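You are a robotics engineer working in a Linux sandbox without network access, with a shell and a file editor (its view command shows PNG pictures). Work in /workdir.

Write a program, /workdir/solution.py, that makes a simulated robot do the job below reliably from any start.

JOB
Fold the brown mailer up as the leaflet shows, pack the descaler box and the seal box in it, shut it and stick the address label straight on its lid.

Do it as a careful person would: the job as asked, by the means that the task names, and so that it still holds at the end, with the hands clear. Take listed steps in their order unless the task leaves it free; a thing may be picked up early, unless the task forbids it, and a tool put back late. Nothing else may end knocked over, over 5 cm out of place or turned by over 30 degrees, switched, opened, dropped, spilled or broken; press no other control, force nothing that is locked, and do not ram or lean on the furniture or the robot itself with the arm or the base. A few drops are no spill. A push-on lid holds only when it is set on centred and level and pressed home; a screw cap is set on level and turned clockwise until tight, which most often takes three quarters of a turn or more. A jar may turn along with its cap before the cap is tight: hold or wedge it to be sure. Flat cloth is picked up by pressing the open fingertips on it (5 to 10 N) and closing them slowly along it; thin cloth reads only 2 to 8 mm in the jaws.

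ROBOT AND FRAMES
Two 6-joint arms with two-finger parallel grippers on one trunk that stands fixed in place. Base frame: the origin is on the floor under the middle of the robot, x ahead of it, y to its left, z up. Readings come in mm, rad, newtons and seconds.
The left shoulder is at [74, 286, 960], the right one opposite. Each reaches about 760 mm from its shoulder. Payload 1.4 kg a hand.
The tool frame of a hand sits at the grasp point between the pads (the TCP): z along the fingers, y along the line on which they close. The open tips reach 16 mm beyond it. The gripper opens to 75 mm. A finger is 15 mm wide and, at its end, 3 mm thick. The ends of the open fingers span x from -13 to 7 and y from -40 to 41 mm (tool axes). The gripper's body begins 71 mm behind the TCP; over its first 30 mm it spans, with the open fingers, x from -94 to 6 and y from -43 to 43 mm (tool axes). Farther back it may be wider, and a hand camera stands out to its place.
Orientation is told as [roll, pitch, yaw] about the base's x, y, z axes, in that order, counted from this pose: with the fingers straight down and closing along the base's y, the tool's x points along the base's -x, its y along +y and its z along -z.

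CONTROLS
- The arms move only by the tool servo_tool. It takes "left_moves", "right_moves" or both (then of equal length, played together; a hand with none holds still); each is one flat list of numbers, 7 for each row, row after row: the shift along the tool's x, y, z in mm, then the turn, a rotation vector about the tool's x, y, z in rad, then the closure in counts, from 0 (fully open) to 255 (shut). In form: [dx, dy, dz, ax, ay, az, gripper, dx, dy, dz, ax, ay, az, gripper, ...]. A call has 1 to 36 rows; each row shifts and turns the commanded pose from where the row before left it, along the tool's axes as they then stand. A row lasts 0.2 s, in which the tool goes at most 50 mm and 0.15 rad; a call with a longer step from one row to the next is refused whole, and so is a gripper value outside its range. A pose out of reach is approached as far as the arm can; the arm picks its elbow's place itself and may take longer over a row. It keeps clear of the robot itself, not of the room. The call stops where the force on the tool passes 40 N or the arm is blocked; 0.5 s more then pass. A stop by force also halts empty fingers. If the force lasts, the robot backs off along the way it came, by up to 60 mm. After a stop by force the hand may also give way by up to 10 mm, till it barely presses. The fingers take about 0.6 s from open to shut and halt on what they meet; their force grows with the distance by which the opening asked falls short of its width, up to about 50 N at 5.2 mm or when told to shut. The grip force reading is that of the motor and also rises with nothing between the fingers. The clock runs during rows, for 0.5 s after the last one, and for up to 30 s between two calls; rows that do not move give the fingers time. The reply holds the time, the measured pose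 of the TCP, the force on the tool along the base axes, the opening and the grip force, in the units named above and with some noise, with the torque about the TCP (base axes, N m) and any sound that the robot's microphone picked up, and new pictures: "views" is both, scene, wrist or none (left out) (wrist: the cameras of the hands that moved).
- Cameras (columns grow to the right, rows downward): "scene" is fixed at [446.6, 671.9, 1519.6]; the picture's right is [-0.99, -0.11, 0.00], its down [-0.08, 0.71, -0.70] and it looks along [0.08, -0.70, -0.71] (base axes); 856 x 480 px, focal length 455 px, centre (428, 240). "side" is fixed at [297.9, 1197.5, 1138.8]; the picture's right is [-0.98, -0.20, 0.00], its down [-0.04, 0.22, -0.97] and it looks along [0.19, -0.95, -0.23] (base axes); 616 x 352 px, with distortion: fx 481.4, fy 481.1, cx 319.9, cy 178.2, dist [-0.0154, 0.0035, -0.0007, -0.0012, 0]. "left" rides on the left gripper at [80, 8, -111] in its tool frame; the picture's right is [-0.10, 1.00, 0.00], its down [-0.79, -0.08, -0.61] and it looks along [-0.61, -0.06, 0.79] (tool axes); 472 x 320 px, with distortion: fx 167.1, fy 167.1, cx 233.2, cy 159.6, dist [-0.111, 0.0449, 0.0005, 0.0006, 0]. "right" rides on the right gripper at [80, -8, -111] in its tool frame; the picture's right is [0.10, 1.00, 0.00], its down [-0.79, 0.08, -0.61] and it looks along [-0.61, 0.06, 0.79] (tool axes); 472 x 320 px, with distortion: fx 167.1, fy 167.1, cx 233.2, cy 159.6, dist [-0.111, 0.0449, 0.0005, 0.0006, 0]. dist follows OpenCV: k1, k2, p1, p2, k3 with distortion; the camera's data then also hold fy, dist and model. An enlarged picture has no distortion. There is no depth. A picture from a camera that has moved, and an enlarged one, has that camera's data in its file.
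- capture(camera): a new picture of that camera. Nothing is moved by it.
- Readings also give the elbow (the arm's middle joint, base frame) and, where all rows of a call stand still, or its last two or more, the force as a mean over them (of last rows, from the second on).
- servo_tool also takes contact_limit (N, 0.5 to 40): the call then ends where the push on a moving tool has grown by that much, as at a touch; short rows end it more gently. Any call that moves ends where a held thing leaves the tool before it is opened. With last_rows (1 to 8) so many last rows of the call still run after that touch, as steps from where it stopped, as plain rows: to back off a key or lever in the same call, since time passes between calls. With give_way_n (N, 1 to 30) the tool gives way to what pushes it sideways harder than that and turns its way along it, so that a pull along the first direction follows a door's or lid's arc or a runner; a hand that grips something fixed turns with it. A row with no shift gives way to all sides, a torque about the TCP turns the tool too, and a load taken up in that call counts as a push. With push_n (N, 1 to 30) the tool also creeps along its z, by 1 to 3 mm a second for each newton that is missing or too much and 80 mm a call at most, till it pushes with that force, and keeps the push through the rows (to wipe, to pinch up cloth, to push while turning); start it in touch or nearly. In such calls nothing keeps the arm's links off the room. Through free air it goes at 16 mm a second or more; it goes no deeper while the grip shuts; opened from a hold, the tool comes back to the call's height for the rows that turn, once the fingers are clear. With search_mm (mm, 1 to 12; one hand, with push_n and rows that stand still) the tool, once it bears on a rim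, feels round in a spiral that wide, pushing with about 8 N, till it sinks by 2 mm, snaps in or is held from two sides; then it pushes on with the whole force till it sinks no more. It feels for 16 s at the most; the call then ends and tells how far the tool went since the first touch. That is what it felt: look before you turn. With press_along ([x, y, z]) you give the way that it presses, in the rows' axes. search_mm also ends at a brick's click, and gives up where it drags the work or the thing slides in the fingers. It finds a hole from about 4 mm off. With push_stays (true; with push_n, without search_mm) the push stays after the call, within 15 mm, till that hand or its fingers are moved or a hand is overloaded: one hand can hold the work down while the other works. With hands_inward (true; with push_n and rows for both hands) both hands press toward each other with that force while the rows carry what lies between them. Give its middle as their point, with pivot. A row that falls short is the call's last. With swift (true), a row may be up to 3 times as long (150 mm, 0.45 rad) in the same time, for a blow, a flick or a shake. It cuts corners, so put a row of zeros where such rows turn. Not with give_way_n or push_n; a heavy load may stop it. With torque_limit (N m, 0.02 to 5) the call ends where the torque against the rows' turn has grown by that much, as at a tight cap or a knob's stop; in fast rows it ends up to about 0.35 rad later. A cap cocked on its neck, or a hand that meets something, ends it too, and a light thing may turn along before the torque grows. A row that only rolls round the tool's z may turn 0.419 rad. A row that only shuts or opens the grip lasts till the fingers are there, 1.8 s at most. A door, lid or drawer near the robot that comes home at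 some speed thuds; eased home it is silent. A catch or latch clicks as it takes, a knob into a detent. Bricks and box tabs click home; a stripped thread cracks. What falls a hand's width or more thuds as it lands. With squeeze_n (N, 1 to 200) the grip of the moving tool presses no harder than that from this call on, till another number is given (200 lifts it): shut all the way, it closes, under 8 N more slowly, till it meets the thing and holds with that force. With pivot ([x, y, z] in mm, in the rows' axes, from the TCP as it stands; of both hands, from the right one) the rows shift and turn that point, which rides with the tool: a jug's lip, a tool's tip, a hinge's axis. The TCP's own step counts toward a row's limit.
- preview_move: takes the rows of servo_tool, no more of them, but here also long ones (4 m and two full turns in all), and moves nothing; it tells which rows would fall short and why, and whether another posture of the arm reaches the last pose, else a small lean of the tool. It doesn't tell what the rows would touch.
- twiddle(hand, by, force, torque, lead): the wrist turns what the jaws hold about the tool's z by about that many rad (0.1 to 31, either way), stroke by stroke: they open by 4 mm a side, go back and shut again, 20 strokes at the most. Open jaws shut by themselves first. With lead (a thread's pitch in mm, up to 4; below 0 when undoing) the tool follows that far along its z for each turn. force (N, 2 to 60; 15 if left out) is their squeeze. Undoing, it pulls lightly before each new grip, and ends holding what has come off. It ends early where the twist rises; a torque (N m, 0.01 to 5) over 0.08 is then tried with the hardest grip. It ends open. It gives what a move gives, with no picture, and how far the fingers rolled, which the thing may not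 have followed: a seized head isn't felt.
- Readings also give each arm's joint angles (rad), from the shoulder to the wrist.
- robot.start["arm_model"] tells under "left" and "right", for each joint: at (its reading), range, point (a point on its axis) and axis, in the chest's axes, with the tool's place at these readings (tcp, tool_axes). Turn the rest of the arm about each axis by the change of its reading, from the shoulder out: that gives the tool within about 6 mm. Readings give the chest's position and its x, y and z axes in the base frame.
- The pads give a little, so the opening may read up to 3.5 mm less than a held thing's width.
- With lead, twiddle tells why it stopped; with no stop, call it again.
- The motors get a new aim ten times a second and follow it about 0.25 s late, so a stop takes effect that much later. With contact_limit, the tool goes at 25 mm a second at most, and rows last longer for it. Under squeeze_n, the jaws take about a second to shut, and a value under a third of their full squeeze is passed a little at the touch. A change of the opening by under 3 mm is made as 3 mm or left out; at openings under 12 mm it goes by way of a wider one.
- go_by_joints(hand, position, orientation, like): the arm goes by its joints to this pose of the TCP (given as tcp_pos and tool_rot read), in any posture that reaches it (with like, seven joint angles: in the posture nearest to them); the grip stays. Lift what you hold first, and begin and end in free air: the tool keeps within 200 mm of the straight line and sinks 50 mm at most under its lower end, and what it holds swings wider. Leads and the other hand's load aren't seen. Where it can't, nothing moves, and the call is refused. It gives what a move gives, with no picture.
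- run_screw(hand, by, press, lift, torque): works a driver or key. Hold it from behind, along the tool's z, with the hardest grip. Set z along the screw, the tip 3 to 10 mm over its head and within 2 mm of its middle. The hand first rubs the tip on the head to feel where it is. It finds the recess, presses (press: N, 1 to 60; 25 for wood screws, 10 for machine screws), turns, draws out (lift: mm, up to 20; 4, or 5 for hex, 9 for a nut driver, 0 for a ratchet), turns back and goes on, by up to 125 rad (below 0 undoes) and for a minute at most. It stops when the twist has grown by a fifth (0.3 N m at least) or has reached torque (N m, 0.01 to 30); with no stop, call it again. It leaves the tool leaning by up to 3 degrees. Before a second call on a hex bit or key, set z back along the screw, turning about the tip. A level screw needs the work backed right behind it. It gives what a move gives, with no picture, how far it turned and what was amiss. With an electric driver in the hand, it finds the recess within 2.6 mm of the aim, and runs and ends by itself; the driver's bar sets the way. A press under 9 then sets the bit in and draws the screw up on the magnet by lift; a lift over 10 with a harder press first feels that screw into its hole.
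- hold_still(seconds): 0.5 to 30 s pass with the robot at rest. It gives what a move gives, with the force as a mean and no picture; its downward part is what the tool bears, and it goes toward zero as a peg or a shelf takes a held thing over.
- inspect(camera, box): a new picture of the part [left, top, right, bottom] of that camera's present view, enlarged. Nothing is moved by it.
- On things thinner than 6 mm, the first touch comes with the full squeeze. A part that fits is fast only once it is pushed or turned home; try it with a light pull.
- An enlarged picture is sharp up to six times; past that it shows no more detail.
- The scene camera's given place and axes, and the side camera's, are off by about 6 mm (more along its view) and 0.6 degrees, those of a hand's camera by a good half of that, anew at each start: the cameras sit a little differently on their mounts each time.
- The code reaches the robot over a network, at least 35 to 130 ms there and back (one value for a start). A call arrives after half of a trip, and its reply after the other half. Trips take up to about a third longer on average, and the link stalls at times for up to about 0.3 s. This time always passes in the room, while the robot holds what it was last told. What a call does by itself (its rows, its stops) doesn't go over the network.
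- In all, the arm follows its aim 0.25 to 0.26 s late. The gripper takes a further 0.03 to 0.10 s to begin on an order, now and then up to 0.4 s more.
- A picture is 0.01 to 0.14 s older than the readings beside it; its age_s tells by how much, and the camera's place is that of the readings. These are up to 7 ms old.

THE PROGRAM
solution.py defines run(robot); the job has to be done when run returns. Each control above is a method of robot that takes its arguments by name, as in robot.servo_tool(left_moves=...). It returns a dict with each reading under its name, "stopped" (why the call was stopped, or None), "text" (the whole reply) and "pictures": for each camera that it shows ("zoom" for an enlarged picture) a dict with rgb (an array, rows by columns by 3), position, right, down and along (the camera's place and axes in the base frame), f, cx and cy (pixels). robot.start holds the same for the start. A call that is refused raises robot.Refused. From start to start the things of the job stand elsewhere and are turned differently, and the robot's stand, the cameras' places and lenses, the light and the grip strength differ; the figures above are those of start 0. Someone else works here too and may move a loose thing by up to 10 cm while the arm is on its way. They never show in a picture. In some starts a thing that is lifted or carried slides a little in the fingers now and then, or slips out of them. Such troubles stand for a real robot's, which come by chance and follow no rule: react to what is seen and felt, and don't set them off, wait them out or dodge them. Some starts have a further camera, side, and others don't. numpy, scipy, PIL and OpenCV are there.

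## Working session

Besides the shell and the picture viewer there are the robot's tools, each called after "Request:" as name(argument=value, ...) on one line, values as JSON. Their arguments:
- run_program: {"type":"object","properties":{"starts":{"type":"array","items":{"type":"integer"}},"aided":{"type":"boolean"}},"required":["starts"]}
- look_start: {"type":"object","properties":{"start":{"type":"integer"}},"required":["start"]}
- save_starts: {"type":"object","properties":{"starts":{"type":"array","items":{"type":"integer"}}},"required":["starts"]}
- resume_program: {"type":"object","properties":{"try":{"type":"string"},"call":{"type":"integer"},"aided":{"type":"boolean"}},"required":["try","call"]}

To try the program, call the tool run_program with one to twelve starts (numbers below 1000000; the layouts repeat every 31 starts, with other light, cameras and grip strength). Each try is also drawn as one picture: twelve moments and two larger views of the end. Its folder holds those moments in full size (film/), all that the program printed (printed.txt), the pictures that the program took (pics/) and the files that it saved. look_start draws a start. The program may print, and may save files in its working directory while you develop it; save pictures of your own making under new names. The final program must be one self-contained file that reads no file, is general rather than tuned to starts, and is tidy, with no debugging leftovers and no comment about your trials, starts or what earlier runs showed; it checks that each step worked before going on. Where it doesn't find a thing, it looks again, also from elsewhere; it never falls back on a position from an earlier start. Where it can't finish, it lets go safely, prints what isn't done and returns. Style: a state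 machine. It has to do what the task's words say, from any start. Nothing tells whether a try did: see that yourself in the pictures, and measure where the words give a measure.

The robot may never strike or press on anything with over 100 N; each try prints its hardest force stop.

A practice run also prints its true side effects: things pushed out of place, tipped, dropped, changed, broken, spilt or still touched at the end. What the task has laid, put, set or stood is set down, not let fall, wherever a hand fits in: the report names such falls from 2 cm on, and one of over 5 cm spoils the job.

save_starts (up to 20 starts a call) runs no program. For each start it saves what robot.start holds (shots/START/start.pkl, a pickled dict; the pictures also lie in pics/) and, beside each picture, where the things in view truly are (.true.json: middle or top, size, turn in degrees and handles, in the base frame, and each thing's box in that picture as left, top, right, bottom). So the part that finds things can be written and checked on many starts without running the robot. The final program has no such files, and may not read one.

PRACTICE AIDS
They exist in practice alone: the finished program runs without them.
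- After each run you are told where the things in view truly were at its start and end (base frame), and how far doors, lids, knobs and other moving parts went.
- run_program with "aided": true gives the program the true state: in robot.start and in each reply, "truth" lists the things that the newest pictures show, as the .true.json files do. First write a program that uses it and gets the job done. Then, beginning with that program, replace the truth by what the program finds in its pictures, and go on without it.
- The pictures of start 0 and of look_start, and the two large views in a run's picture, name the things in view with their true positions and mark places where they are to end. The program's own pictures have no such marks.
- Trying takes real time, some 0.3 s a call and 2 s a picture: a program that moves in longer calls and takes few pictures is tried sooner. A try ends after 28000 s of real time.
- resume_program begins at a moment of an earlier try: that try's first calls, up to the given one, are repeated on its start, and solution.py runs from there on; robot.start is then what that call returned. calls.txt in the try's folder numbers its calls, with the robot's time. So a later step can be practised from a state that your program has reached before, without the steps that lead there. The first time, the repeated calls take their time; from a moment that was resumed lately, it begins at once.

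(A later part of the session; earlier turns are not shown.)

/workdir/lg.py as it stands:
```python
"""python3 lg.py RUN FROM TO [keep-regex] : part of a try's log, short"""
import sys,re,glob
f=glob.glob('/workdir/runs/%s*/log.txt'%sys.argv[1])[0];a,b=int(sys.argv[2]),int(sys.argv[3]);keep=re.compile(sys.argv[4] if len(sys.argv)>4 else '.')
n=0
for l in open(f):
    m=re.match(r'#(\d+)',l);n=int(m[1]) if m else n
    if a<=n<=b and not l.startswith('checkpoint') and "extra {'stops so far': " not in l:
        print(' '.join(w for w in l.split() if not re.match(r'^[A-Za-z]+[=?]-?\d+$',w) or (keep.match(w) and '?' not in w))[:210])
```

Request:
run_program(starts=[2,21,30,13,15,16], aided=true)

```text
start 2: the program ran to its end; ended at 1893 s after 1146 calls; force stops 0; side effects: none; picture: runs/105_start2/film.png
truly, at the start (base frame, mm): brown mailer middle [388.0, 266.0, 741.0], turned -88.0 degrees; descaler box middle [382.0, -234.0, 762.0], turned -39.0 degrees; brown mailer inside top [392.0, 267.0, 743.0], turned -88.0 degrees; seal box middle [436.0, -169.0, 761.0], turned -39.0 degrees; address label middle [498.0, -93.0, 827.0], turned -39.0 degrees; brown mailer front wall middle [295.0, 263.0, 741.0], turned to 0.0 degrees (shut 90.0, open 0.0); brown mailer right front ear middle [301.0, 140.0, 741.0], turned to -0.0 degrees (shut 90.0, open 0.0); brown mailer right outer wall middle [393.0, 136.0, 741.0], turned to 0.0 degrees (shut 90.0, open 0.0); brown mailer right wall top middle [394.0, 102.0, 741.0], turned to 0.0 degrees (shut 90.0, open 0.0); brown mailer back wall middle [481.0, 270.0, 741.0], turned to -0.0 degrees (shut 90.0, open 0.0); brown mailer right inner wall middle [396.0, 67.0, 741.0], turned to 0.0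 degrees (shut 90.0, open 0.0); brown mailer right back ear middle [484.0, 148.0, 741.0], turned to 0.0 degrees (shut 90.0, open 0.0); brown mailer left front ear middle [291.0, 385.0, 741.0], turned to -0.0 degrees (shut 90.0, open 0.0); brown mailer left outer wall middle [383.0, 396.0, 741.0], turned to 0.0 degrees (shut 90.0, open 0.0); brown mailer left wall top middle [381.0, 431.0, 741.0], turned to 0.0 degrees (shut 90.0, open 0.0); brown mailer left back ear middle [474.0, 392.0, 741.0], turned to 0.0 degrees (shut 90.0, open 0.0)
truly, at the end (base frame, mm): brown mailer middle [398.0, 242.0, 741.0], turned -139.0 degrees; descaler box middle [414.0, 269.0, 753.0], turned -49.0 degrees; brown mailer inside top [400.0, 239.0, 743.0], turned -139.0 degrees; seal box middle [365.0, 218.0, 752.0], turned -42.0 degrees; address label middle [386.0, 240.0, 852.0], turned 42.0 degrees; brown mailer tuck flap middle [355.0, 291.0, 864.0], turned to 51.6 degrees (shut 90.0, open 0.0)
truly, parts that move: brown mailer front wall turns from 90 (shut) to 0 (open) degrees: 0 at the start, 0 to 137 on the way, 91 at the end; brown mailer right front ear turns from 90 (shut) to 0 (open) degrees: -0 at the start, -4.1 to 153.4 on the way, 89.6 at the end; brown mailer right outer wall turns from 90 (shut) to 0 (open) degrees: 0 at the start, 0 to 90.4 on the way, 89.6 at the end; brown mailer right wall top turns from 90 (shut) to 0 (open) degrees: 0 at the start, 0 to 88.8 on the way, 83.2 at the end; brown mailer back wall turns from 90 (shut) to 0 (open) degrees: -0 at the start, -0 to 162.5 on the way, 90.9 at the end; brown mailer right inner wall turns from 90 (shut) to 0 (open) degrees: 0 at the start, 0 to 110.3 on the way, 96.1 at the end; brown mailer right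 back ear turns from 90 (shut) to 0 (open) degrees: 0 at the start, -78.8 to 148.9 on the way, 89.6 at the end; brown mailer left front ear turns from 90 (shut) to 0 (open) degrees: -0 at the start, -4.1 to 148.2 on the way, 89.6 at the end
reached
checking

start 21: the program ran to its end; ended at 1385 s after 913 calls; force stops 0; side effects: none; picture: runs/105_start21/film.png
truly, at the start (base frame, mm): brown mailer middle [424.0, 218.0, 741.0], turned -41.0 degrees; descaler box middle [653.0, -256.0, 762.0], turned 24.0 degrees; brown mailer inside top [427.0, 221.0, 743.0], turned -41.0 degrees; seal box middle [619.0, -179.0, 761.0], turned 24.0 degrees; address label middle [579.0, -89.0, 827.0], turned 24.0 degrees; brown mailer front wall middle [363.0, 148.0, 741.0], turned to 0.0 degrees (shut 90.0, open 0.0); brown mailer left front ear middle [272.0, 230.0, 741.0], turned to -0.0 degrees (shut 90.0, open 0.0); brown mailer left outer wall middle [327.0, 304.0, 741.0], turned to 0.0 degrees (shut 90.0, open 0.0); brown mailer left wall top middle [301.0, 327.0, 741.0], turned to 0.0 degrees (shut 90.0, open 0.0); brown mailer left inner wall middle [275.0, 349.0, 741.0], turned to 0.0 degrees (shut 90.0, open 0.0); brown mailer back wall middle [486.0, 288.0, 741.0], turned to -0.0 degrees (shut 90.0, open 0.0); brown mailer right front ear middle [456.0, 68.0, 741.0], turned to -0.0 degrees (shut 90.0, open 0.0); brown mailer left back ear middle [393.0, 367.0, 741.0], turned to 0.0 degrees (shut 90.0, open 0.0); brown mailer right outer wall middle [522.0, 132.0, 741.0], turned to 0.0 degrees (shut 90.0, open 0.0); brown mailer right wall top middle [548.0, 109.0, 741.0], turned to 0.0 degrees (shut 90.0, open 0.0); brown mailer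 right back ear middle [577.0, 206.0, 741.0], turned to 0.0 degrees (shut 90.0, open 0.0)
truly, at the end (base frame, mm): brown mailer middle [355.0, 203.0, 741.0], turned -87.0 degrees; descaler box middle [348.0, 227.0, 753.0], turned 4.0 degrees; brown mailer inside top [359.0, 203.0, 743.0], turned -87.0 degrees; seal box middle [355.0, 168.0, 752.0], turned 4.0 degrees; address label middle [351.0, 197.0, 804.0], turned 93.0 degrees; brown mailer left wall top middle [350.0, 298.0, 805.0], turned to 86.1 degrees (shut 90.0, open 0.0); brown mailer left front ear middle [315.0, 296.0, 772.0], turned to 89.5 degrees (shut 90.0, open 0.0); brown mailer left outer wall middle [349.0, 301.0, 773.0], turned to 89.6 degrees (shut 90.0, open 0.0); brown mailer left lid wing middle [350.0, 290.0, 779.0], turned to 89.6 degrees (shut 90.0, open 0.0); brown mailer left inner wall middle [350.0, 294.0, 774.0], turned to 93.2 degrees (shut 90.0, open 0.0); brown mailer left back ear middle [383.0, 300.0, 771.0], turned to 89.6 degrees (shut 90.0, open 0.0); brown mailer lid middle [356.0, 203.0, 802.0], turned to 91.2 degrees (shut 90.0, open 0.0); brown mailer front wall middle [293.0, 199.0, 773.0], turned to 89.3 degrees (shut 90.0, open 0.0); brown mailer tuck flap middle [296.0, 199.0, 772.0], turned to 88.4 degrees (shut 90.0, open 0.0); brown mailer back wall middle [416.0, 207.0, 773.0], turned to 91.0 degrees (shut 90.0, open 0.0)
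truly, parts that move: brown mailer front wall turns from 90 (shut) to 0 (open) degrees: 0 at the start, 0 to 129.7 on the way, 89.3 at the end; brown mailer left front ear turns from 90 (shut) to 0 (open) degrees: -0 at the start, -0 to 148.8 on the way, 89.5 at the end; brown mailer left outer wall turns from 90 (shut) to 0 (open) degrees: 0 at the start, -1.4 to 90.4 on the way, 89.6 at the end; brown mailer left wall top turns from 90 (shut) to 0 (open) degrees: 0 at the start, 0 to 99.4 on the way, 86.1 at the end; brown mailer left inner wall turns from 90 (shut) to 0 (open) degrees: 0 at the start, -0.3 to 110.6 on the way, 93.2 at the end; brown mailer back wall turns from 90 (shut) to 0 (open) degrees: -0 at the start, -0 to 162.8 on the way, 91 at the end; brown mailer right front ear turns from 90 (shut) to 0 (open) degrees: -0 at the start, -0 to 152.7 on the way, 89.5 at the end; brown mailer left back ear turns from 90 (shut) to 0 (open) degrees: 0 at the start, -78.8 to 154.6 on the way, 89.6 at the end
reached
checking
#145 raising_back: the lid was not lifted off the table
#605 packing: a move was cut short: stopped in row 6 (right hand): the held thing left the tool; the com

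start 30: the program ran to its end; ended at 1261 s after 821 calls; force stops 0; side effects: none; picture: runs/105_start30/film.png
truly, at the start (base frame, mm): brown mailer middle [379.0, 241.0, 741.0], turned -41.0 degrees; descaler box middle [391.0, -250.0, 762.0], turned -35.0 degrees; brown mailer inside top [381.0, 244.0, 743.0], turned -41.0 degrees; seal box middle [440.0, -181.0, 761.0], turned -35.0 degrees; address label middle [496.0, -101.0, 827.0], turned -35.0 degrees; brown mailer front wall middle [318.0, 171.0, 741.0], turned to 0.0 degrees (shut 90.0, open 0.0); brown mailer left front ear middle [226.0, 251.0, 741.0], turned to -0.0 degrees (shut 90.0, open 0.0); brown mailer right front ear middle [412.0, 92.0, 741.0], turned to -0.0 degrees (shut 90.0, open 0.0); brown mailer left outer wall middle [280.0, 326.0, 741.0], turned to 0.0 degrees (shut 90.0, open 0.0); brown mailer right outer wall middle [477.0, 156.0, 741.0], turned to 0.0 degrees (shut 90.0, open 0.0); brown mailer back wall middle [440.0, 312.0, 741.0], turned to -0.0 degrees (shut 90.0, open 0.0); brown mailer left wall top middle [254.0, 348.0, 741.0], turned to 0.0 degrees (shut 90.0, open 0.0); brown mailer right wall top middle [504.0, 133.0, 741.0], turned to 0.0 degrees (shut 90.0, open 0.0); brown mailer left back ear middle [346.0, 390.0, 741.0], turned to 0.0 degrees (shut 90.0, open 0.0); brown mailer right back ear middle [531.0, 231.0, 741.0], turned to 0.0 degrees (shut 90.0, open 0.0); brown mailer left inner wall middle [228.0, 371.0, 741.0], turned to 0.0 degrees (shut 90.0, open 0.0)
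truly, at the end (base frame, mm): brown mailer middle [357.0, 194.0, 741.0], turned -85.0 degrees; descaler box middle [353.0, 224.0, 753.0], turned 7.0 degrees; brown mailer inside top [361.0, 194.0, 743.0], turned -85.0 degrees; seal box middle [367.0, 162.0, 752.0], turned 6.0 degrees; address label middle [362.0, 188.0, 804.0], turned 91.0 degrees; brown mailer left wall top middle [348.0, 288.0, 805.0], turned to 81.5 degrees (shut 90.0, open 0.0); brown mailer left front ear middle [314.0, 285.0, 772.0], turned to 89.5 degrees (shut 90.0, open 0.0); brown mailer left outer wall middle [348.0, 292.0, 773.0], turned to 89.6 degrees (shut 90.0, open 0.0); brown mailer left lid wing middle [350.0, 281.0, 779.0], turned to 89.1 degrees (shut 90.0, open 0.0); brown mailer left inner wall middle [349.0, 285.0, 774.0], turned to 97.8 degrees (shut 90.0, open 0.0); brown mailer left back ear middle [382.0, 291.0, 771.0], turned to 89.6 degrees (shut 90.0, open 0.0); brown mailer lid middle [358.0, 194.0, 802.0], turned to 91.2 degrees (shut 90.0, open 0.0); brown mailer front wall middle [296.0, 188.0, 773.0], turned to 89.4 degrees (shut 90.0, open 0.0); brown mailer tuck flap middle [299.0, 188.0, 772.0], turned to 88.4 degrees (shut 90.0, open 0.0); brown mailer back wall middle [418.0, 199.0, 773.0], turned to 91.0 degrees (shut 90.0, open 0.0)
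truly, parts that move: brown mailer front wall turns from 90 (shut) to 0 (open) degrees: 0 at the start, 0 to 134.3 on the way, 89.4 at the end; brown mailer left front ear turns from 90 (shut) to 0 (open) degrees: -0 at the start, -0.4 to 148.2 on the way, 89.5 at the end; brown mailer right front ear turns from 90 (shut) to 0 (open) degrees: -0 at the start, -0.4 to 154.8 on the way, 89.5 at the end; brown mailer left outer wall turns from 90 (shut) to 0 (open) degrees: 0 at the start, 0 to 90.4 on the way, 89.6 at the end; brown mailer right outer wall turns from 90 (shut) to 0 (open) degrees: 0 at the start, 0 to 90.4 on the way, 89.6 at the end; brown mailer back wall turns from 90 (shut) to 0 (open) degrees: -0 at the start, -0 to 162.8 on the way, 91 at the end; brown mailer left wall top turns from 90 (shut) to 0 (open) degrees: 0 at the start, 0 to 99.2 on the way, 81.5 at the end; brown mailer right wall top turns from 90 (shut) to 0 (open) degrees: 0 at the start, 0 to 99.1 on the way, 89.5 at the end
reached
checking

start 13: the program ran to its end; ended at 1369 s after 884 calls; force stops 0; side effects: none; picture: runs/105_start13/film.png
truly, at the start (base frame, mm): brown mailer middle [362.0, 130.0, 741.0], turned -71.0 degrees; descaler box middle [375.0, -413.0, 762.0], turned -8.0 degrees; brown mailer inside top [365.0, 131.0, 743.0], turned -71.0 degrees; seal box middle [386.0, -329.0, 761.0], turned -8.0 degrees; address label middle [399.0, -232.0, 827.0], turned -8.0 degrees; brown mailer right front ear middle [315.0, -16.0, 741.0], turned to -0.0 degrees (shut 90.0, open 0.0); brown mailer front wall middle [274.0, 99.0, 741.0], turned to 0.0 degrees (shut 90.0, open 0.0); brown mailer right outer wall middle [404.0, 7.0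, 741.0], turned to 0.0 degrees (shut 90.0, open 0.0); brown mailer right wall top middle [416.0, -26.0, 741.0], turned to 0.0 degrees (shut 90.0, open 0.0); brown mailer right inner wall middle [427.0, -58.0, 741.0], turned to 0.0 degrees (shut 90.0, open 0.0); brown mailer left front ear middle [235.0, 215.0, 741.0], turned to -0.0 degrees (shut 90.0, open 0.0); label feeder middle [404.0, -194.0, 789.0], turned -8.0 degrees; brown mailer right back ear middle [489.0, 45.0, 741.0], turned to 0.0 degrees (shut 90.0, open 0.0); brown mailer back wall middle [449.0, 161.0, 741.0], turned to -0.0 degrees (shut 90.0, open 0.0); brown mailer left outer wall middle [319.0, 253.0, 741.0], turned to 0.0 degrees (shut 90.0, open 0.0); brown mailer left wall top middle [307.0, 286.0, 741.0], turned to 0.0 degrees (shut 90.0, open 0.0)
truly, at the end (base frame, mm): brown mailer middle [344.0, 197.0, 741.0], turned -87.0 degrees; descaler box middle [337.0, 227.0, 753.0], turned 4.0 degrees; brown mailer inside top [348.0, 198.0, 743.0], turned -87.0 degrees; address label middle [343.0, 190.0, 804.0], turned 85.0 degrees; service pack board middle [391.0, -299.0, 746.0], turned -8.0 degrees; label feeder middle [405.0, -194.0, 789.0], turned -8.0 degrees
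truly, parts that move: brown mailer right front ear turns from 90 (shut) to 0 (open) degrees: -0 at the start, -3.6 to 152.2 on the way, 89.5 at the end; brown mailer front wall turns from 90 (shut) to 0 (open) degrees: 0 at the start, 0 to 136.7 on the way, 89.4 at the end; brown mailer right outer wall turns from 90 (shut) to 0 (open) degrees: 0 at the start, -1.1 to 90.4 on the way, 89.6 at the end; brown mailer right wall top turns from 90 (shut) to 0 (open) degrees: 0 at the start, 0 to 99.1 on the way, 84.5 at the end; brown mailer right inner wall turns from 90 (shut) to 0 (open) degrees: 0 at the start, 0 to 110.7 on the way, 94.8 at the end; brown mailer left front ear turns from 90 (shut) to 0 (open) degrees: -0 at the start, -3.6 to 149.6 on the way, 89.5 at the end; brown mailer right back ear turns from 90 (shut) to 0 (open) degrees: 0 at the start, -78.8 to 149.4 on the way, 89.6 at the end; brown mailer back wall turns from 90 (shut) to 0 (open) degrees: -0 at the start, -0 to 163 on the way, 90.9 at the end
reached
checking

start 15: the program ran to its end; ended at 1420 s after 879 calls; force stops 0; side effects: none; picture: runs/105_start15/film.png
truly, at the start (base frame, mm): brown mailer middle [311.0, 161.0, 741.0], turned -73.0 degrees; descaler box middle [367.0, -230.0, 762.0], turned 162.0 degrees; brown mailer inside top [315.0, 163.0, 743.0], turned -73.0 degrees; seal box middle [341.0, -311.0, 761.0], turned 162.0 degrees; address label middle [311.0, -404.0, 827.0], turned 162.0 degrees; brown mailer right front ear middle [260.0, 17.0, 741.0], turned to -0.0 degrees (shut 90.0, open 0.0); brown mailer front wall middle [222.0, 134.0, 741.0], turned to 0.0 degrees (shut 90.0, open 0.0); brown mailer right outer wall middle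 [349.0, 37.0, 741.0], turned to 0.0 degrees (shut 90.0, open 0.0); service pack board middle [332.0, -340.0, 746.0], turned 162.0 degrees; brown mailer right wall top middle [360.0, 4.0, 741.0], turned to 0.0 degrees (shut 90.0, open 0.0); brown mailer right inner wall middle [370.0, -29.0, 741.0], turned to 0.0 degrees (shut 90.0, open 0.0); brown mailer right back ear middle [435.0, 72.0, 741.0], turned to 0.0 degrees (shut 90.0, open 0.0); label feeder middle [300.0, -441.0, 789.0], turned 162.0 degrees; brown mailer back wall middle [400.0, 189.0, 741.0], turned to -0.0 degrees (shut 90.0, open 0.0); brown mailer left front ear middle [187.0, 251.0, 741.0], turned to -0.0 degrees (shut 90.0, open 0.0); brown mailer left outer wall middle [272.0, 286.0, 741.0], turned to 0.0 degrees (shut 90.0, open 0.0)
truly, at the end (base frame, mm): brown mailer middle [362.0, 193.0, 741.0], turned -87.0 degrees; descaler box middle [362.0, 223.0, 753.0], turned -176.0 degrees; brown mailer inside top [366.0, 193.0, 743.0], turned -87.0 degrees; seal box middle [361.0, 156.0, 752.0], turned -176.0 degrees; address label middle [364.0, 177.0, 804.0], turned -87.0 degrees; label feeder middle [300.0, -441.0, 789.0], turned 162.0 degrees; service pack board middle [332.0, -340.0, 746.0], turned 162.0 degrees
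truly, parts that move: brown mailer right front ear turns from 90 (shut) to 0 (open) degrees: -0 at the start, -2.5 to 148.7 on the way, 89.5 at the end; brown mailer front wall turns from 90 (shut) to 0 (open) degrees: 0 at the start, 0 to 136 on the way, 89.2 at the end; brown mailer right outer wall turns from 90 (shut) to 0 (open) degrees: 0 at the start, 0 to 90.4 on the way, 89.6 at the end; brown mailer right wall top turns from 90 (shut) to 0 (open) degrees: 0 at the start, 0 to 99.1 on the way, 86.5 at the end; brown mailer right inner wall turns from 90 (shut) to 0 (open) degrees: 0 at the start, -1.4 to 109.9 on the way, 92.8 at the end; brown mailer right back ear turns from 90 (shut) to 0 (open) degrees: 0 at the start, -77.5 to 152.2 on the way, 89.6 at the end; brown mailer back wall turns from 90 (shut) to 0 (open) degrees: -0 at the start, -0 to 162.4 on the way, 91.2 at the end; brown mailer left front ear turns from 90 (shut) to 0 (open) degrees: -0 at the start, -2.5 to 151.4 on the way, 89.5 at the end
reached
checking

start 16: the program ran to its end; ended at 1262 s after 824 calls; force stops 0; side effects: none; picture: runs/105_start16/film.png
truly, at the start (base frame, mm): brown mailer middle [317.0, 150.0, 741.0], turned -120.0 degrees; descaler box middle [503.0, -287.0, 762.0], turned 106.0 degrees; brown mailer inside top [320.0, 148.0, 743.0], turned -120.0 degrees; seal box middle [421.0, -310.0, 761.0], turned 106.0 degrees; address label middle [327.0, -337.0, 827.0], turned 106.0 degrees; brown mailer right outer wall middle [251.0, 38.0, 741.0], turned to 0.0 degrees (shut 90.0, open 0.0); brown mailer right wall top middle [233.0, 8.0, 741.0], turned to 0.0 degrees (shut 90.0, open 0.0); brown mailer right back ear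 middle [334.0, -2.0, 741.0], turned to 0.0 degrees (shut 90.0, open 0.0); brown mailer right inner wall middle [216.0, -22.0, 741.0], turned to 0.0 degrees (shut 90.0, open 0.0); brown mailer right front ear middle [176.0, 91.0, 741.0], turned to -0.0 degrees (shut 90.0, open 0.0); brown mailer back wall middle [397.0, 103.0, 741.0], turned to -0.0 degrees (shut 90.0, open 0.0); brown mailer front wall middle [236.0, 197.0, 741.0], turned to 0.0 degrees (shut 90.0, open 0.0); label feeder middle [290.0, -348.0, 789.0], turned 106.0 degrees; brown mailer right lid wing middle [421.0, -39.0, 741.0], turned to 0.0 degrees (shut 90.0, open 0.0); brown mailer lid middle [476.0, 57.0, 741.0], turned to 0.0 degrees (shut 90.0, open 0.0); service pack board middle [392.0, -319.0, 746.0], turned 106.0 degrees
truly, at the end (base frame, mm): brown mailer middle [361.0, 190.0, 741.0], turned -90.0 degrees; descaler box middle [357.0, 221.0, 753.0], turned -179.0 degrees; brown mailer inside top [365.0, 190.0, 743.0], turned -90.0 degrees; seal box middle [358.0, 159.0, 752.0], turned -179.0 degrees; address label middle [357.0, 193.0, 804.0], turned 86.0 degrees; label feeder middle [290.0, -348.0, 789.0], turned 106.0 degrees; service pack board middle [392.0, -319.0, 746.0], turned 106.0 degrees; brown mailer left wall top middle [360.0, 286.0, 805.0], turned to 80.9 degrees (shut 90.0, open 0.0); brown mailer left front ear middle [326.0, 285.0, 772.0], turned to 89.5 degrees (shut 90.0, open 0.0); brown mailer left outer wall middle [360.0, 289.0, 773.0], turned to 89.6 degrees (shut 90.0, open 0.0); brown mailer left inner wall middle [360.0, 282.0, 775.0], turned to 98.4 degrees (shut 90.0, open 0.0); brown mailer left lid wing middle [361.0, 277.0, 779.0], turned to 92.2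 degrees (shut 90.0, open 0.0); brown mailer left back ear middle [393.0, 286.0, 771.0], turned to 89.6 degrees (shut 90.0, open 0.0); brown mailer front wall middle [299.0, 190.0, 773.0], turned to 89.6 degrees (shut 90.0, open 0.0); brown mailer tuck flap middle [302.0, 190.0, 772.0], turned to 88.2 degrees (shut 90.0, open 0.0)
truly, parts that move: brown mailer right outer wall turns from 90 (shut) to 0 (open) degrees: 0 at the start, 0 to 90.4 on the way, 89.6 at the end; brown mailer right wall top turns from 90 (shut) to 0 (open) degrees: 0 at the start, 0 to 99.4 on the way, 87.6 at the end; brown mailer right back ear turns from 90 (shut) to 0 (open) degrees: 0 at the start, -72.8 to 149.5 on the way, 89.6 at the end; brown mailer right inner wall turns from 90 (shut) to 0 (open) degrees: 0 at the start, 0 to 109.5 on the way, 91.7 at the end; brown mailer right front ear turns from 90 (shut) to 0 (open) degrees: -0 at the start, -4.7 to 153.7 on the way, 89.5 at the end; brown mailer back wall turns from 90 (shut) to 0 (open) degrees: -0 at the start, -0 to 161.5 on the way, 90.8 at the end; brown mailer front wall turns from 90 (shut) to 0 (open) degrees: 0 at the start, 0 to 137.3 on the way, 89.6 at the end; brown mailer right lid wing turns from 90 (shut) to 0 (open) degrees: 0 at the start, -0.7 to 171.2 on the way, 90 at the end
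reached
checking
```

```bash
cd /workdir; grep -E 'MARK|TROUBLE' runs/105_start2/log.txt | cut -c1-60 | tail -24; python3 lg.py 105_start2 700 900 'LID|TF|lw|rw' | awk '/MARK placing_for_lid/{f=1} f' | head -60
```

```text
#596 MARK folding_left_wing t894 | 410,217,742 y-57 t1 B=89 
#646 MARK folding_left_wing t963 | 410,216,741 y-57 B=89 F=8
#646 MARK folding_right_wing t963 | 410,216,741 y-57 B=89 F=
#697 MARK folding_right_wing t1037 | 400,165,742 y-88 B=89 F
#697 MARK folding_flap t1037 | 400,165,742 y-88 B=89 F=89 lb
#720 MARK folding_flap t1064 | 376,153,742 y-91 B=89 F=89 lb
#720 MARK placing_for_lid t1064 | 376,153,742 y-91 B=89 F=89
#730 MARK shutting t1080 | 376,198,741 y-85 B=89 F=89 lbe=89
#740 MARK shutting t1101 | 373,196,741 y-84 B?91 F?89 lbe?89
#775 MARK shutting t1161 | 372,194,741 y-85 B?91 F?90 lbe?89
#802 MARK shutting t1214 | 378,196,741 y-90 B?91 F?90 lbe?89
#829 MARK shutting t1267 | 383,198,741 y-93 B?91 F?90 lbe?89
#857 MARK shutting t1321 | 387,200,741 y-96 B?91 F?90 lbe?89
#883 MARK shutting t1373 | 391,202,741 y-99 B?91 F?91 lbe?89
#913 MARK shutting t1428 | 395,205,741 y-103 B?91 F?90 lbe?8
#943 MARK shutting t1484 | 405,208,741 y-110 B?91 F?90 lbe?8
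#971 MARK shutting t1539 | 417,209,741 y-117 B?91 F?90 lbe?8
#1001 MARK shutting t1598 | 422,209,741 y-121 B?91 F?90 lbe?
#1030 MARK shutting t1658 | 433,207,741 y-127 B?91 F?90 lbe?
#1059 MARK shutting t1719 | 442,205,741 y-131 B?91 F?90 lbe?
#1059 MARK peeling_label t1719 | 442,205,741 y-131 B?91 F?90
#1078 MARK sticking_label t1752 | 442,205,741 y-131 B=91 F=9
#1105 MARK pressing_label t1790 | 452,197,741 y-130 B?91 F?9
#1141 MARK checking t1881 | 398,242,741 y-139 B=90 F?91 lbe=
#720 MARK placing_for_lid t1064 | 376,153,742 y-91 LID=-5 rw=92 TF=52
#725 set down |l e-1,1,1 F2,1,-3 o4 g2.2 | 377,197,742 y-84 lw=92
#730 seen q0.83 [379.4 202.8] -84.2 lid=-6~0 flap=55~1 | 376,198,741 y-85 lw=92 LID=-4 TF=52
#730 MARK shutting t1080 | 376,198,741 y-85 lw=92 LID=-4 TF=52
#734 lean 5 |l e-1,-3,-1 F0,-1,-2 o19 | 376,198,741 y-85 lw=92 LID=7 rw=92 TF=52
#735 lean 22 |l e-2,0,-2 F-0,-2,-0 o17 | 376,198,741 y-85 lw=92 LID=22 rw=92 TF=52
#736 lean 39 |l e-1,3,0 F0,-2,0 o14 | 376,198,741 y-85 lw=92 LID=36 rw=92 TF=52
#737 lean 56 |l e-1,5,2 F-0,-5,3 o11 | 376,198,742 y-84 lw=92 LID=53 rw=92 TF=52
#740 seen q0.88 [376.1 201. ] -83.3 lid=20~0 flap=50~1 | 373,196,741 y-84
#740 MARK shutting t1101 | 373,196,741 y-84
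#747 backstop |r e-1,-2,3 F-0,0,-10 o70 | 373,196,741 y-84 LID=19 rw=92
#753 tuck 29 60 |l e0,1,1 F1,-0,-1 o4 |r e-1,-2,3 F-0,0,-10 o70 | 373,196,741 y-84 lw=92 LID=25 rw=92 TF=63
#754 tuck 42 78 |l e-1,3,3 F1,0,-3 o5 |r e-1,-1,3 F-0,0,-10 o70 | 373,196,741 y-84 lw=92 LID=37 rw=92 TF=82
#755 tuck 46 92 |l e1,3,1 F1,1,-4 o6 |r e-1,-1,3 F-0,0,-10 o70 | 376,196,741 y-83 lw=92 LID=43 rw=92 TF=92
#756 tuck 48 106 |l e1,1,-1 F0,2,-2 o8 |r e-1,-1,3 F-0,0,-10 o70 | 376,196,741 y-83 lw=92 LID=47 rw=92 TF=104
#757 tuck 50 118 |l e-1,0,-1 F0,2,-1 o8 |r e-1,-1,3 F-0,0,-10 o70 | 376,196,741 y-84 lw=92 LID=50 rw=92 TF=113
#758 tuck 58 118 |l e0,2,0 F-0,0,0 o1 |r e-1,-1,3 F-0,0,-10 o70 | 376,197,741 y-84 lw=92 LID=55 rw=92 TF=115
#759 tuck 66 116 |l e0,2,3 F-0,-0,-0 o8 |r e-1,-1,3 F-0,0,-10 o70 | 376,197,741 y-84 lw=92 LID=61 rw=92 TF=114
#760 extra {'stopped in row 5 (left hand)': 'the held thing left the tool; the commanded pose is now the measured one'}
#764 pressed (69, 15, 52, 2) |l e2,7,5 F-0,-1,-3 o17 | 375,195,741 y-84 lw=92 LID=62 rw=92 TF=104
#765 pressed (72, 10, 75.0, 2) |l e2,7,4 F0,-1,-3 o16 | 372,194,741 y-85 lw=92 LID=65 rw=92 TF=74
#766 pressed (82, 10, 75.0, 2.5) |l e2,6,5 F-0,-0,-3 o18 | 372,194,741 y-85 lw=92 LID=76 rw=92 TF=64
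#767 pressed (90, 10, 75.0, 3) |l e2,5,6 F0,1,-6 o20 | 372,194,741 y-85 lw=92 LID=84 rw=92 TF=59
#768 pressed (90, 10, 75.0, 6) |l e1,6,4 F0,-0,-7 o33 | 372,194,741 y-85 lw=92 LID=85 rw=92 TF=55
#769 pressed (90, 10, 75.0, 10) |l e2,5,3 F0,-0,-10 o49 | 372,194,741 y-85 lw=92 LID=86 rw=92 TF=51
#774 seen q0.69 [375. 198.6] -85.1 lid=53~0 | 372,194,741 y-85
#775 seen q0.90 [375.2 198.8] -85.1 lid=52~0 flap=60~1 | 372,194,741 y-85
#775 MARK shutting t1161 | 372,194,741 y-85
#780 backstop |r e1,1,4 F-1,0,-11 o70 | 372,194,741 y-85 LID=51 rw=92
#784 tuck 61 70 |l e3,0,0 F0,0,-2 o4 |r e0,-0,3 F-1,0,-11 o69 | 373,194,741 y-85 lw=92 LID=61 rw=92 TF=65
#785 tuck 42 78 |l e-0,7,-5 F0,0,0 o3 |r e0,-0,3 F-1,0,-11 o69 | 376,194,741 y-84 lw=92 LID=51 rw=92 TF=65
#786 tuck 46 92 |l e-1,2,-2 F-0,1,-1 o10 |r e0,-0,3 F-1,0,-11 o69 | 376,195,741 y-84 lw=92 LID=57 rw=92 TF=72
#787 tuck 48 106 |l e-2,-4,-0 F0,3,-2 o16 |r e0,-0,3 F-1,0,-11 o69 | 377,195,741 y-85 lw=92 LID=60 rw=92 TF=81
#788 tuck 50 118 |l e-4,-9,-4 F1,3,-1 o23 |r e0,-0,3 F-1,0,-11 o69 | 381,197,741 y-87 lw=92 LID=65 rw=92 TF=90
#789 tuck 58 118 |l e-5,-7,-3 F1,3,-2 o20 |r e0,-0,3 F-1,0,-11 o69 | 381,197,741 y-87 lw=92 LID=72 rw=92 TF=90
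#790 tuck 66 116 |l e-4,-8,-3 F1,5,-4 o20 |r e0,-0,3 F-1,0,-11 o69 | 382,197,741 y-88 lw=92 LID=78 rw=92 TF=84
#791 pressed (69, 15, 52, 2) |l e4,0,-0 F1,1,-2 o3 | 382,197,741 y-88 lw=92 LID=71 rw=92 TF=73
#792 pressed (72, 10, 75.0, 2) |l e6,10,6 F1,0,-3 o7 | 382,197,741 y-88 lw=92 LID=67 rw=92 TF=65
#793 pressed (82, 10, 75.0, 2.5) |l e6,10,6 F1,1,-4 o10 | 382,197,741 y-88 lw=92 LID=76 rw=92 TF=64
#794 pressed (90, 10, 75.0, 3) |l e5,9,6 F1,1,-4 o11 | 382,197,741 y-88 lw=92 LID=84 rw=92 TF=64
#795 pressed (90, 10, 75.0, 6) |l e7,9,5 F1,1,-6 o24 | 382,197,741 y-88 lw=92 LID=85 rw=92 TF=58
#796 pressed (90, 10, 75.0, 10) |l e7,9,4 F1,0,-10 o41 | 382,197,741 y-88 lw=92 LID=86 rw=92 TF=54
#801 seen q0.70 [381.2 200.5] -89.5 lid=54~0 | 378,196,741 y-90
#802 seen q0.75 [381.2 200.6] -89.4 lid=53~0 flap=60~2 | 378,196,741 y-90
#802 MARK shutting t1214 | 378,196,741 y-90
#807 backstop |r e-1,-1,3 F-1,0,-11 o67 | 378,196,741 y-90 LID=52 rw=92
#811 tuck 62 70 |l e0,1,-1 F0,0,-2 o3 |r e-1,-1,3 F-1,0,-11 o67 | 378,196,741 y-90 lw=92 LID=65 rw=92 TF=64
#812 tuck 42 78 |l e2,8,-5 F-0,0,0 o2 |r e-1,-1,3 F-1,0,-11 o67 | 382,196,741 y-88 lw=92 LID=53 rw=92 TF=64
#813 tuck 46 92 |l e-1,2,-1 F-0,1,-1 o9 |r e-1,-1,3 F-1,0,-11 o67 | 382,196,741 y-89 lw=92 LID=58 rw=92 TF=66
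#814 tuck 48 106 |l e-1,-5,-1 F0,2,-1 o16 |r e-1,-1,3 F-1,0,-11 o67 | 384,197,741 y-90 lw=92 LID=63 rw=92 TF=76
#815 tuck 50 118 |l e-6,-9,-4 F0,3,-1 o23 |r e-1,-1,3 F-1,0,-11 o67 | 386,199,742 y-91 lw=92 LID=68 rw=92 TF=87
#816 tuck 58 118 |l e-6,-8,-3 F1,3,-2 o21 |r e-1,-1,3 F-1,0,-11 o67 | 386,199,742 y-91 lw=92 LID=74 rw=92 TF=87
#817 tuck 66 116 |l e-1,-10,-3 F1,6,-6 o21 |r e-1,-1,3 F-1,0,-11 o67 | 386,199,741 y-91 lw=92 LID=79 rw=92 TF=81
#818 pressed (69, 15, 52, 2) |l e2,0,-0 F1,1,-2 o3 | 386,199,741 y-91 lw=92 LID=73 rw=92 TF=72
#819 pressed (72, 10, 75.0, 2) |l e5,10,5 F1,0,-2 o7 | 386,199,741 y-91 lw=92 LID=67 rw=92 TF=66
#820 pressed (82, 10, 75.0, 2.5) |l e6,10,5 F1,1,-3 o9 | 386,199,741 y-91 lw=92 LID=77 rw=92 TF=64
#821 pressed (90, 10, 75.0, 3) |l e5,9,6 F1,1,-5 o11 | 386,199,741 y-91 lw=92 LID=85 rw=92 TF=64
#822 pressed (90, 10, 75.0, 6) |l e6,8,5 F0,1,-7 o24 | 386,199,741 y-91 lw=92 LID=85 rw=92 TF=60
#823 pressed (90, 10, 75.0, 10) |l e3,9,3 F1,0,-9 o41 | 386,199,741 y-91 lw=92 LID=86 rw=92 TF=53
#828 seen q0.71 [385.5 203.5] -92.8 lid=55~0 | 383,198,741 y-93
```

View /workdir/runs/105_start13/film.png

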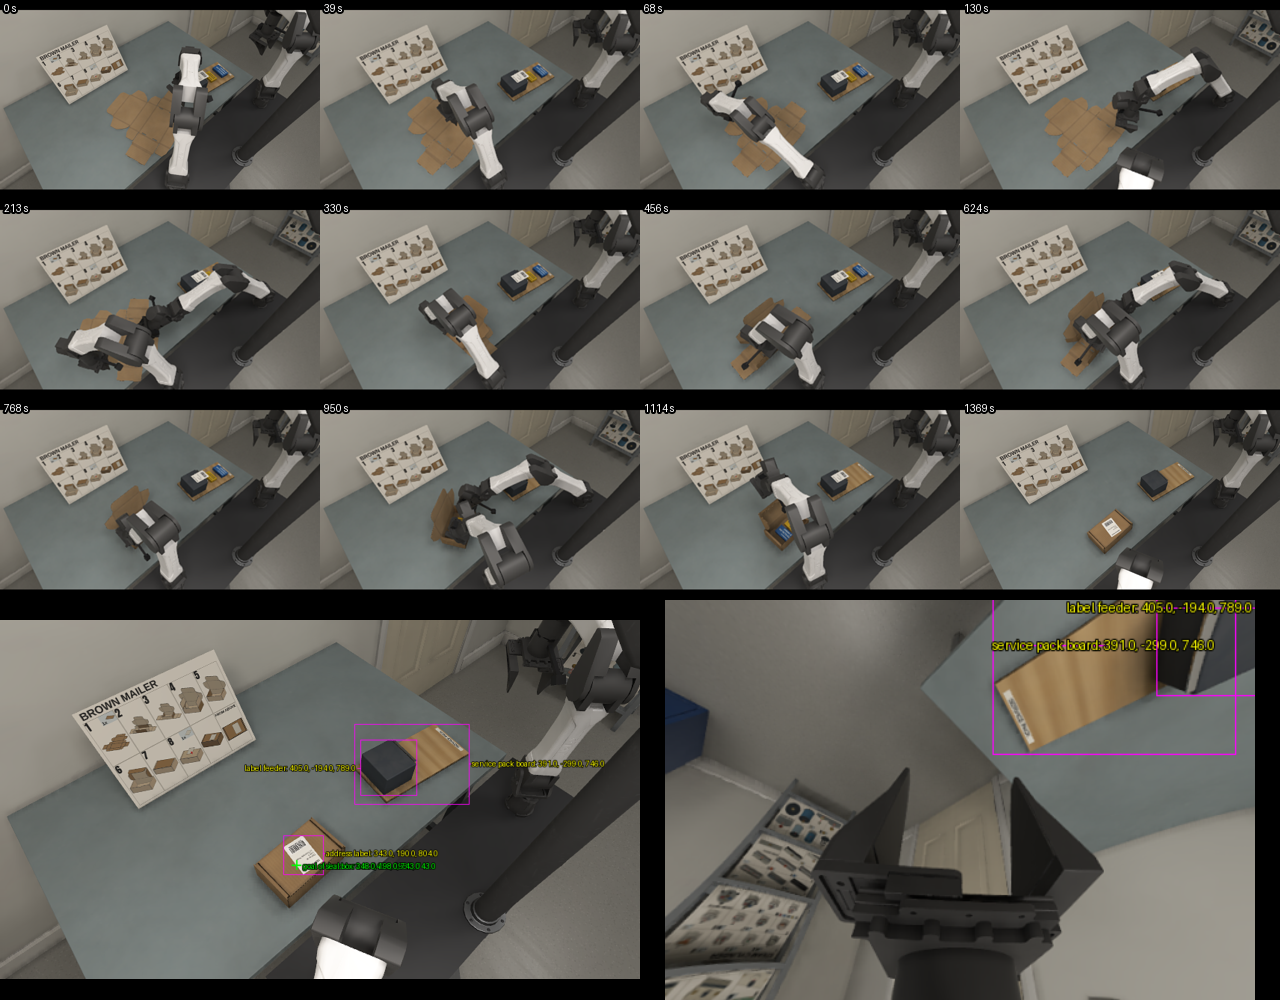

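```bash
cd /workdir && for r in runs/092_start{4,7} runs/095_start{12,20} runs/105_*; do echo $r | cut -c6-; grep -E ' tuck (50|58|66)|pressed \((69|72)|left hand\)' $r/log.txt | awk '/tuck 50/{f=1} f' | head -6 | awk '{printf "%s %s %s ",$2,$3,$4; for(i=5;i<=NF;i++) if($i~/^(LID|TF)[=?]/||($(i-1)=="|l")||($(i-2)=="|l")) printf "%s ",$i; printf "/ "}'; echo; done
```

```text
092_start4
tuck 50 118 e-0,1,0 F0,2,-1 LID=49 TF=111 / tuck 58 118 e0,3,2 F0,1,-1 LID=55 TF=114 / tuck 66 116 e0,3,3 F1,1,-3 LID=62 TF=113 / pressed (69, 15, e2,2,2 F1,-1,-3 LID=67 TF=103 / pressed (72, 10, e1,-2,-1 F0,-1,-2 LID=71 TF=102 / 
092_start7
tuck 50 118 e1,2,-0 F-0,2,0 LID=45 TF=118 / tuck 58 118 e1,6,3 F-0,-0,1 LID=50 TF=120 / tuck 66 116 e1,6,5 F0,-1,-1 LID=57 TF=120 / pressed (69, 15, e3,-2,1 F0,-2,-3 LID=65 TF=103 / pressed (72, 10, e1,-0,2 F0,-2,-3 LID=66 TF=103 / 
095_start12
tuck 50 118 e-1,1,1 F0,3,-3 LID=50 TF=110 / tuck 58 118 e-0,1,1 F0,2,-2 LID=58 TF=112 / tuck 66 116 e-0,2,2 F0,2,-2 LID=63 TF=110 / pressed (69, 15, e2,5,4 F0,-1,-4 LID=65 TF=103 / pressed (72, 10, e2,7,5 F1,-1,-4 LID=66 TF=103 / 
095_start20
tuck 50 118 e-1,2,1 F1,2,-1 LID=47 TF=114 / tuck 58 118 e1,1,1 F0,1,-1 LID=55 TF=113 / tuck 66 116 e2,2,2 F0,0,-2 LID=62 TF=111 / pressed (69, 15, e4,2,3 F0,-1,-3 LID=65 TF=103 / pressed (72, 10, e4,2,3 F-0,-2,-2 LID=67 TF=103 / 
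105_start13
tuck 50 118 e0,-1,-1 F-0,3,-2 LID=51 TF=113 / tuck 58 118 e0,2,0 F-0,1,-1 LID=56 TF=115 / tuck 66 116 e1,2,3 F0,1,-3 LID=62 TF=114 / extra {'stopped in / pressed (69, 15, e1,7,5 F0,-1,-3 LID=64 TF=103 / pressed (72, 10, e-0,14,8 F1,-2,-3 LID=61 TF=103 / 
105_start15
tuck 50 118 e-2,1,1 F1,2,-2 LID=50 TF=110 / tuck 58 118 e-0,5,2 F0,0,-1 LID=54 TF=113 / tuck 66 116 e0,5,5 F1,0,-2 LID=60 TF=112 / pressed (69, 15, e3,-1,2 F1,-1,-5 LID=67 TF=103 / pressed (72, 10, e3,-4,-1 F0,-1,-3 LID=71 TF=102 / 
105_start16
tuck 50 118 e1,-0,0 F0,2,-1 LID=46 TF=115 / tuck 58 118 e-0,0,0 F-0,1,-0 LID=53 TF=116 / tuck 66 116 e0,1,2 F-0,1,-0 LID=61 TF=115 / pressed (69, 15, e2,5,4 F0,-1,-3 LID=62 TF=104 / pressed (72, 10, e1,3,2 F0,-1,-2 LID=65 TF=75 / tuck 50 118 e-4,-6,-3 F1,3,-0 LID=58 TF=106 / 
105_start2
tuck 50 118 e-1,0,-1 F0,2,-1 LID=50 TF=113 / tuck 58 118 e0,2,0 F-0,0,0 LID=55 TF=115 / tuck 66 116 e0,2,3 F-0,-0,-0 LID=61 TF=114 / extra {'stopped in / pressed (69, 15, e2,7,5 F-0,-1,-3 LID=62 TF=104 / pressed (72, 10, e2,7,4 F0,-1,-3 LID=65 TF=74 / 
105_start21
tuck 50 118 e2,-1,0 F0,2,-2 LID=48 TF=112 / tuck 58 118 e1,2,1 F-0,1,-1 LID=55 TF=114 / tuck 66 116 e1,2,3 F-0,1,-1 LID=62 TF=113 / pressed (69, 15, e1,5,4 F0,-1,-4 LID=64 TF=103 / pressed (72, 10, e-1,5,3 F1,-2,-4 LID=66 TF=103 / 
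105_start30
tuck 50 118 e0,0,-2 F0,2,-1 LID=51 TF=113 / tuck 58 118 e0,2,1 F0,1,-1 LID=56 TF=115 / tuck 66 116 e-1,2,3 F0,1,-1 LID=62 TF=111 / pressed (69, 15, e4,2,3 F1,-0,-5 LID=66 TF=103 / pressed (72, 10, e2,4,3 F0,-1,-4 LID=68 TF=103 / 
```

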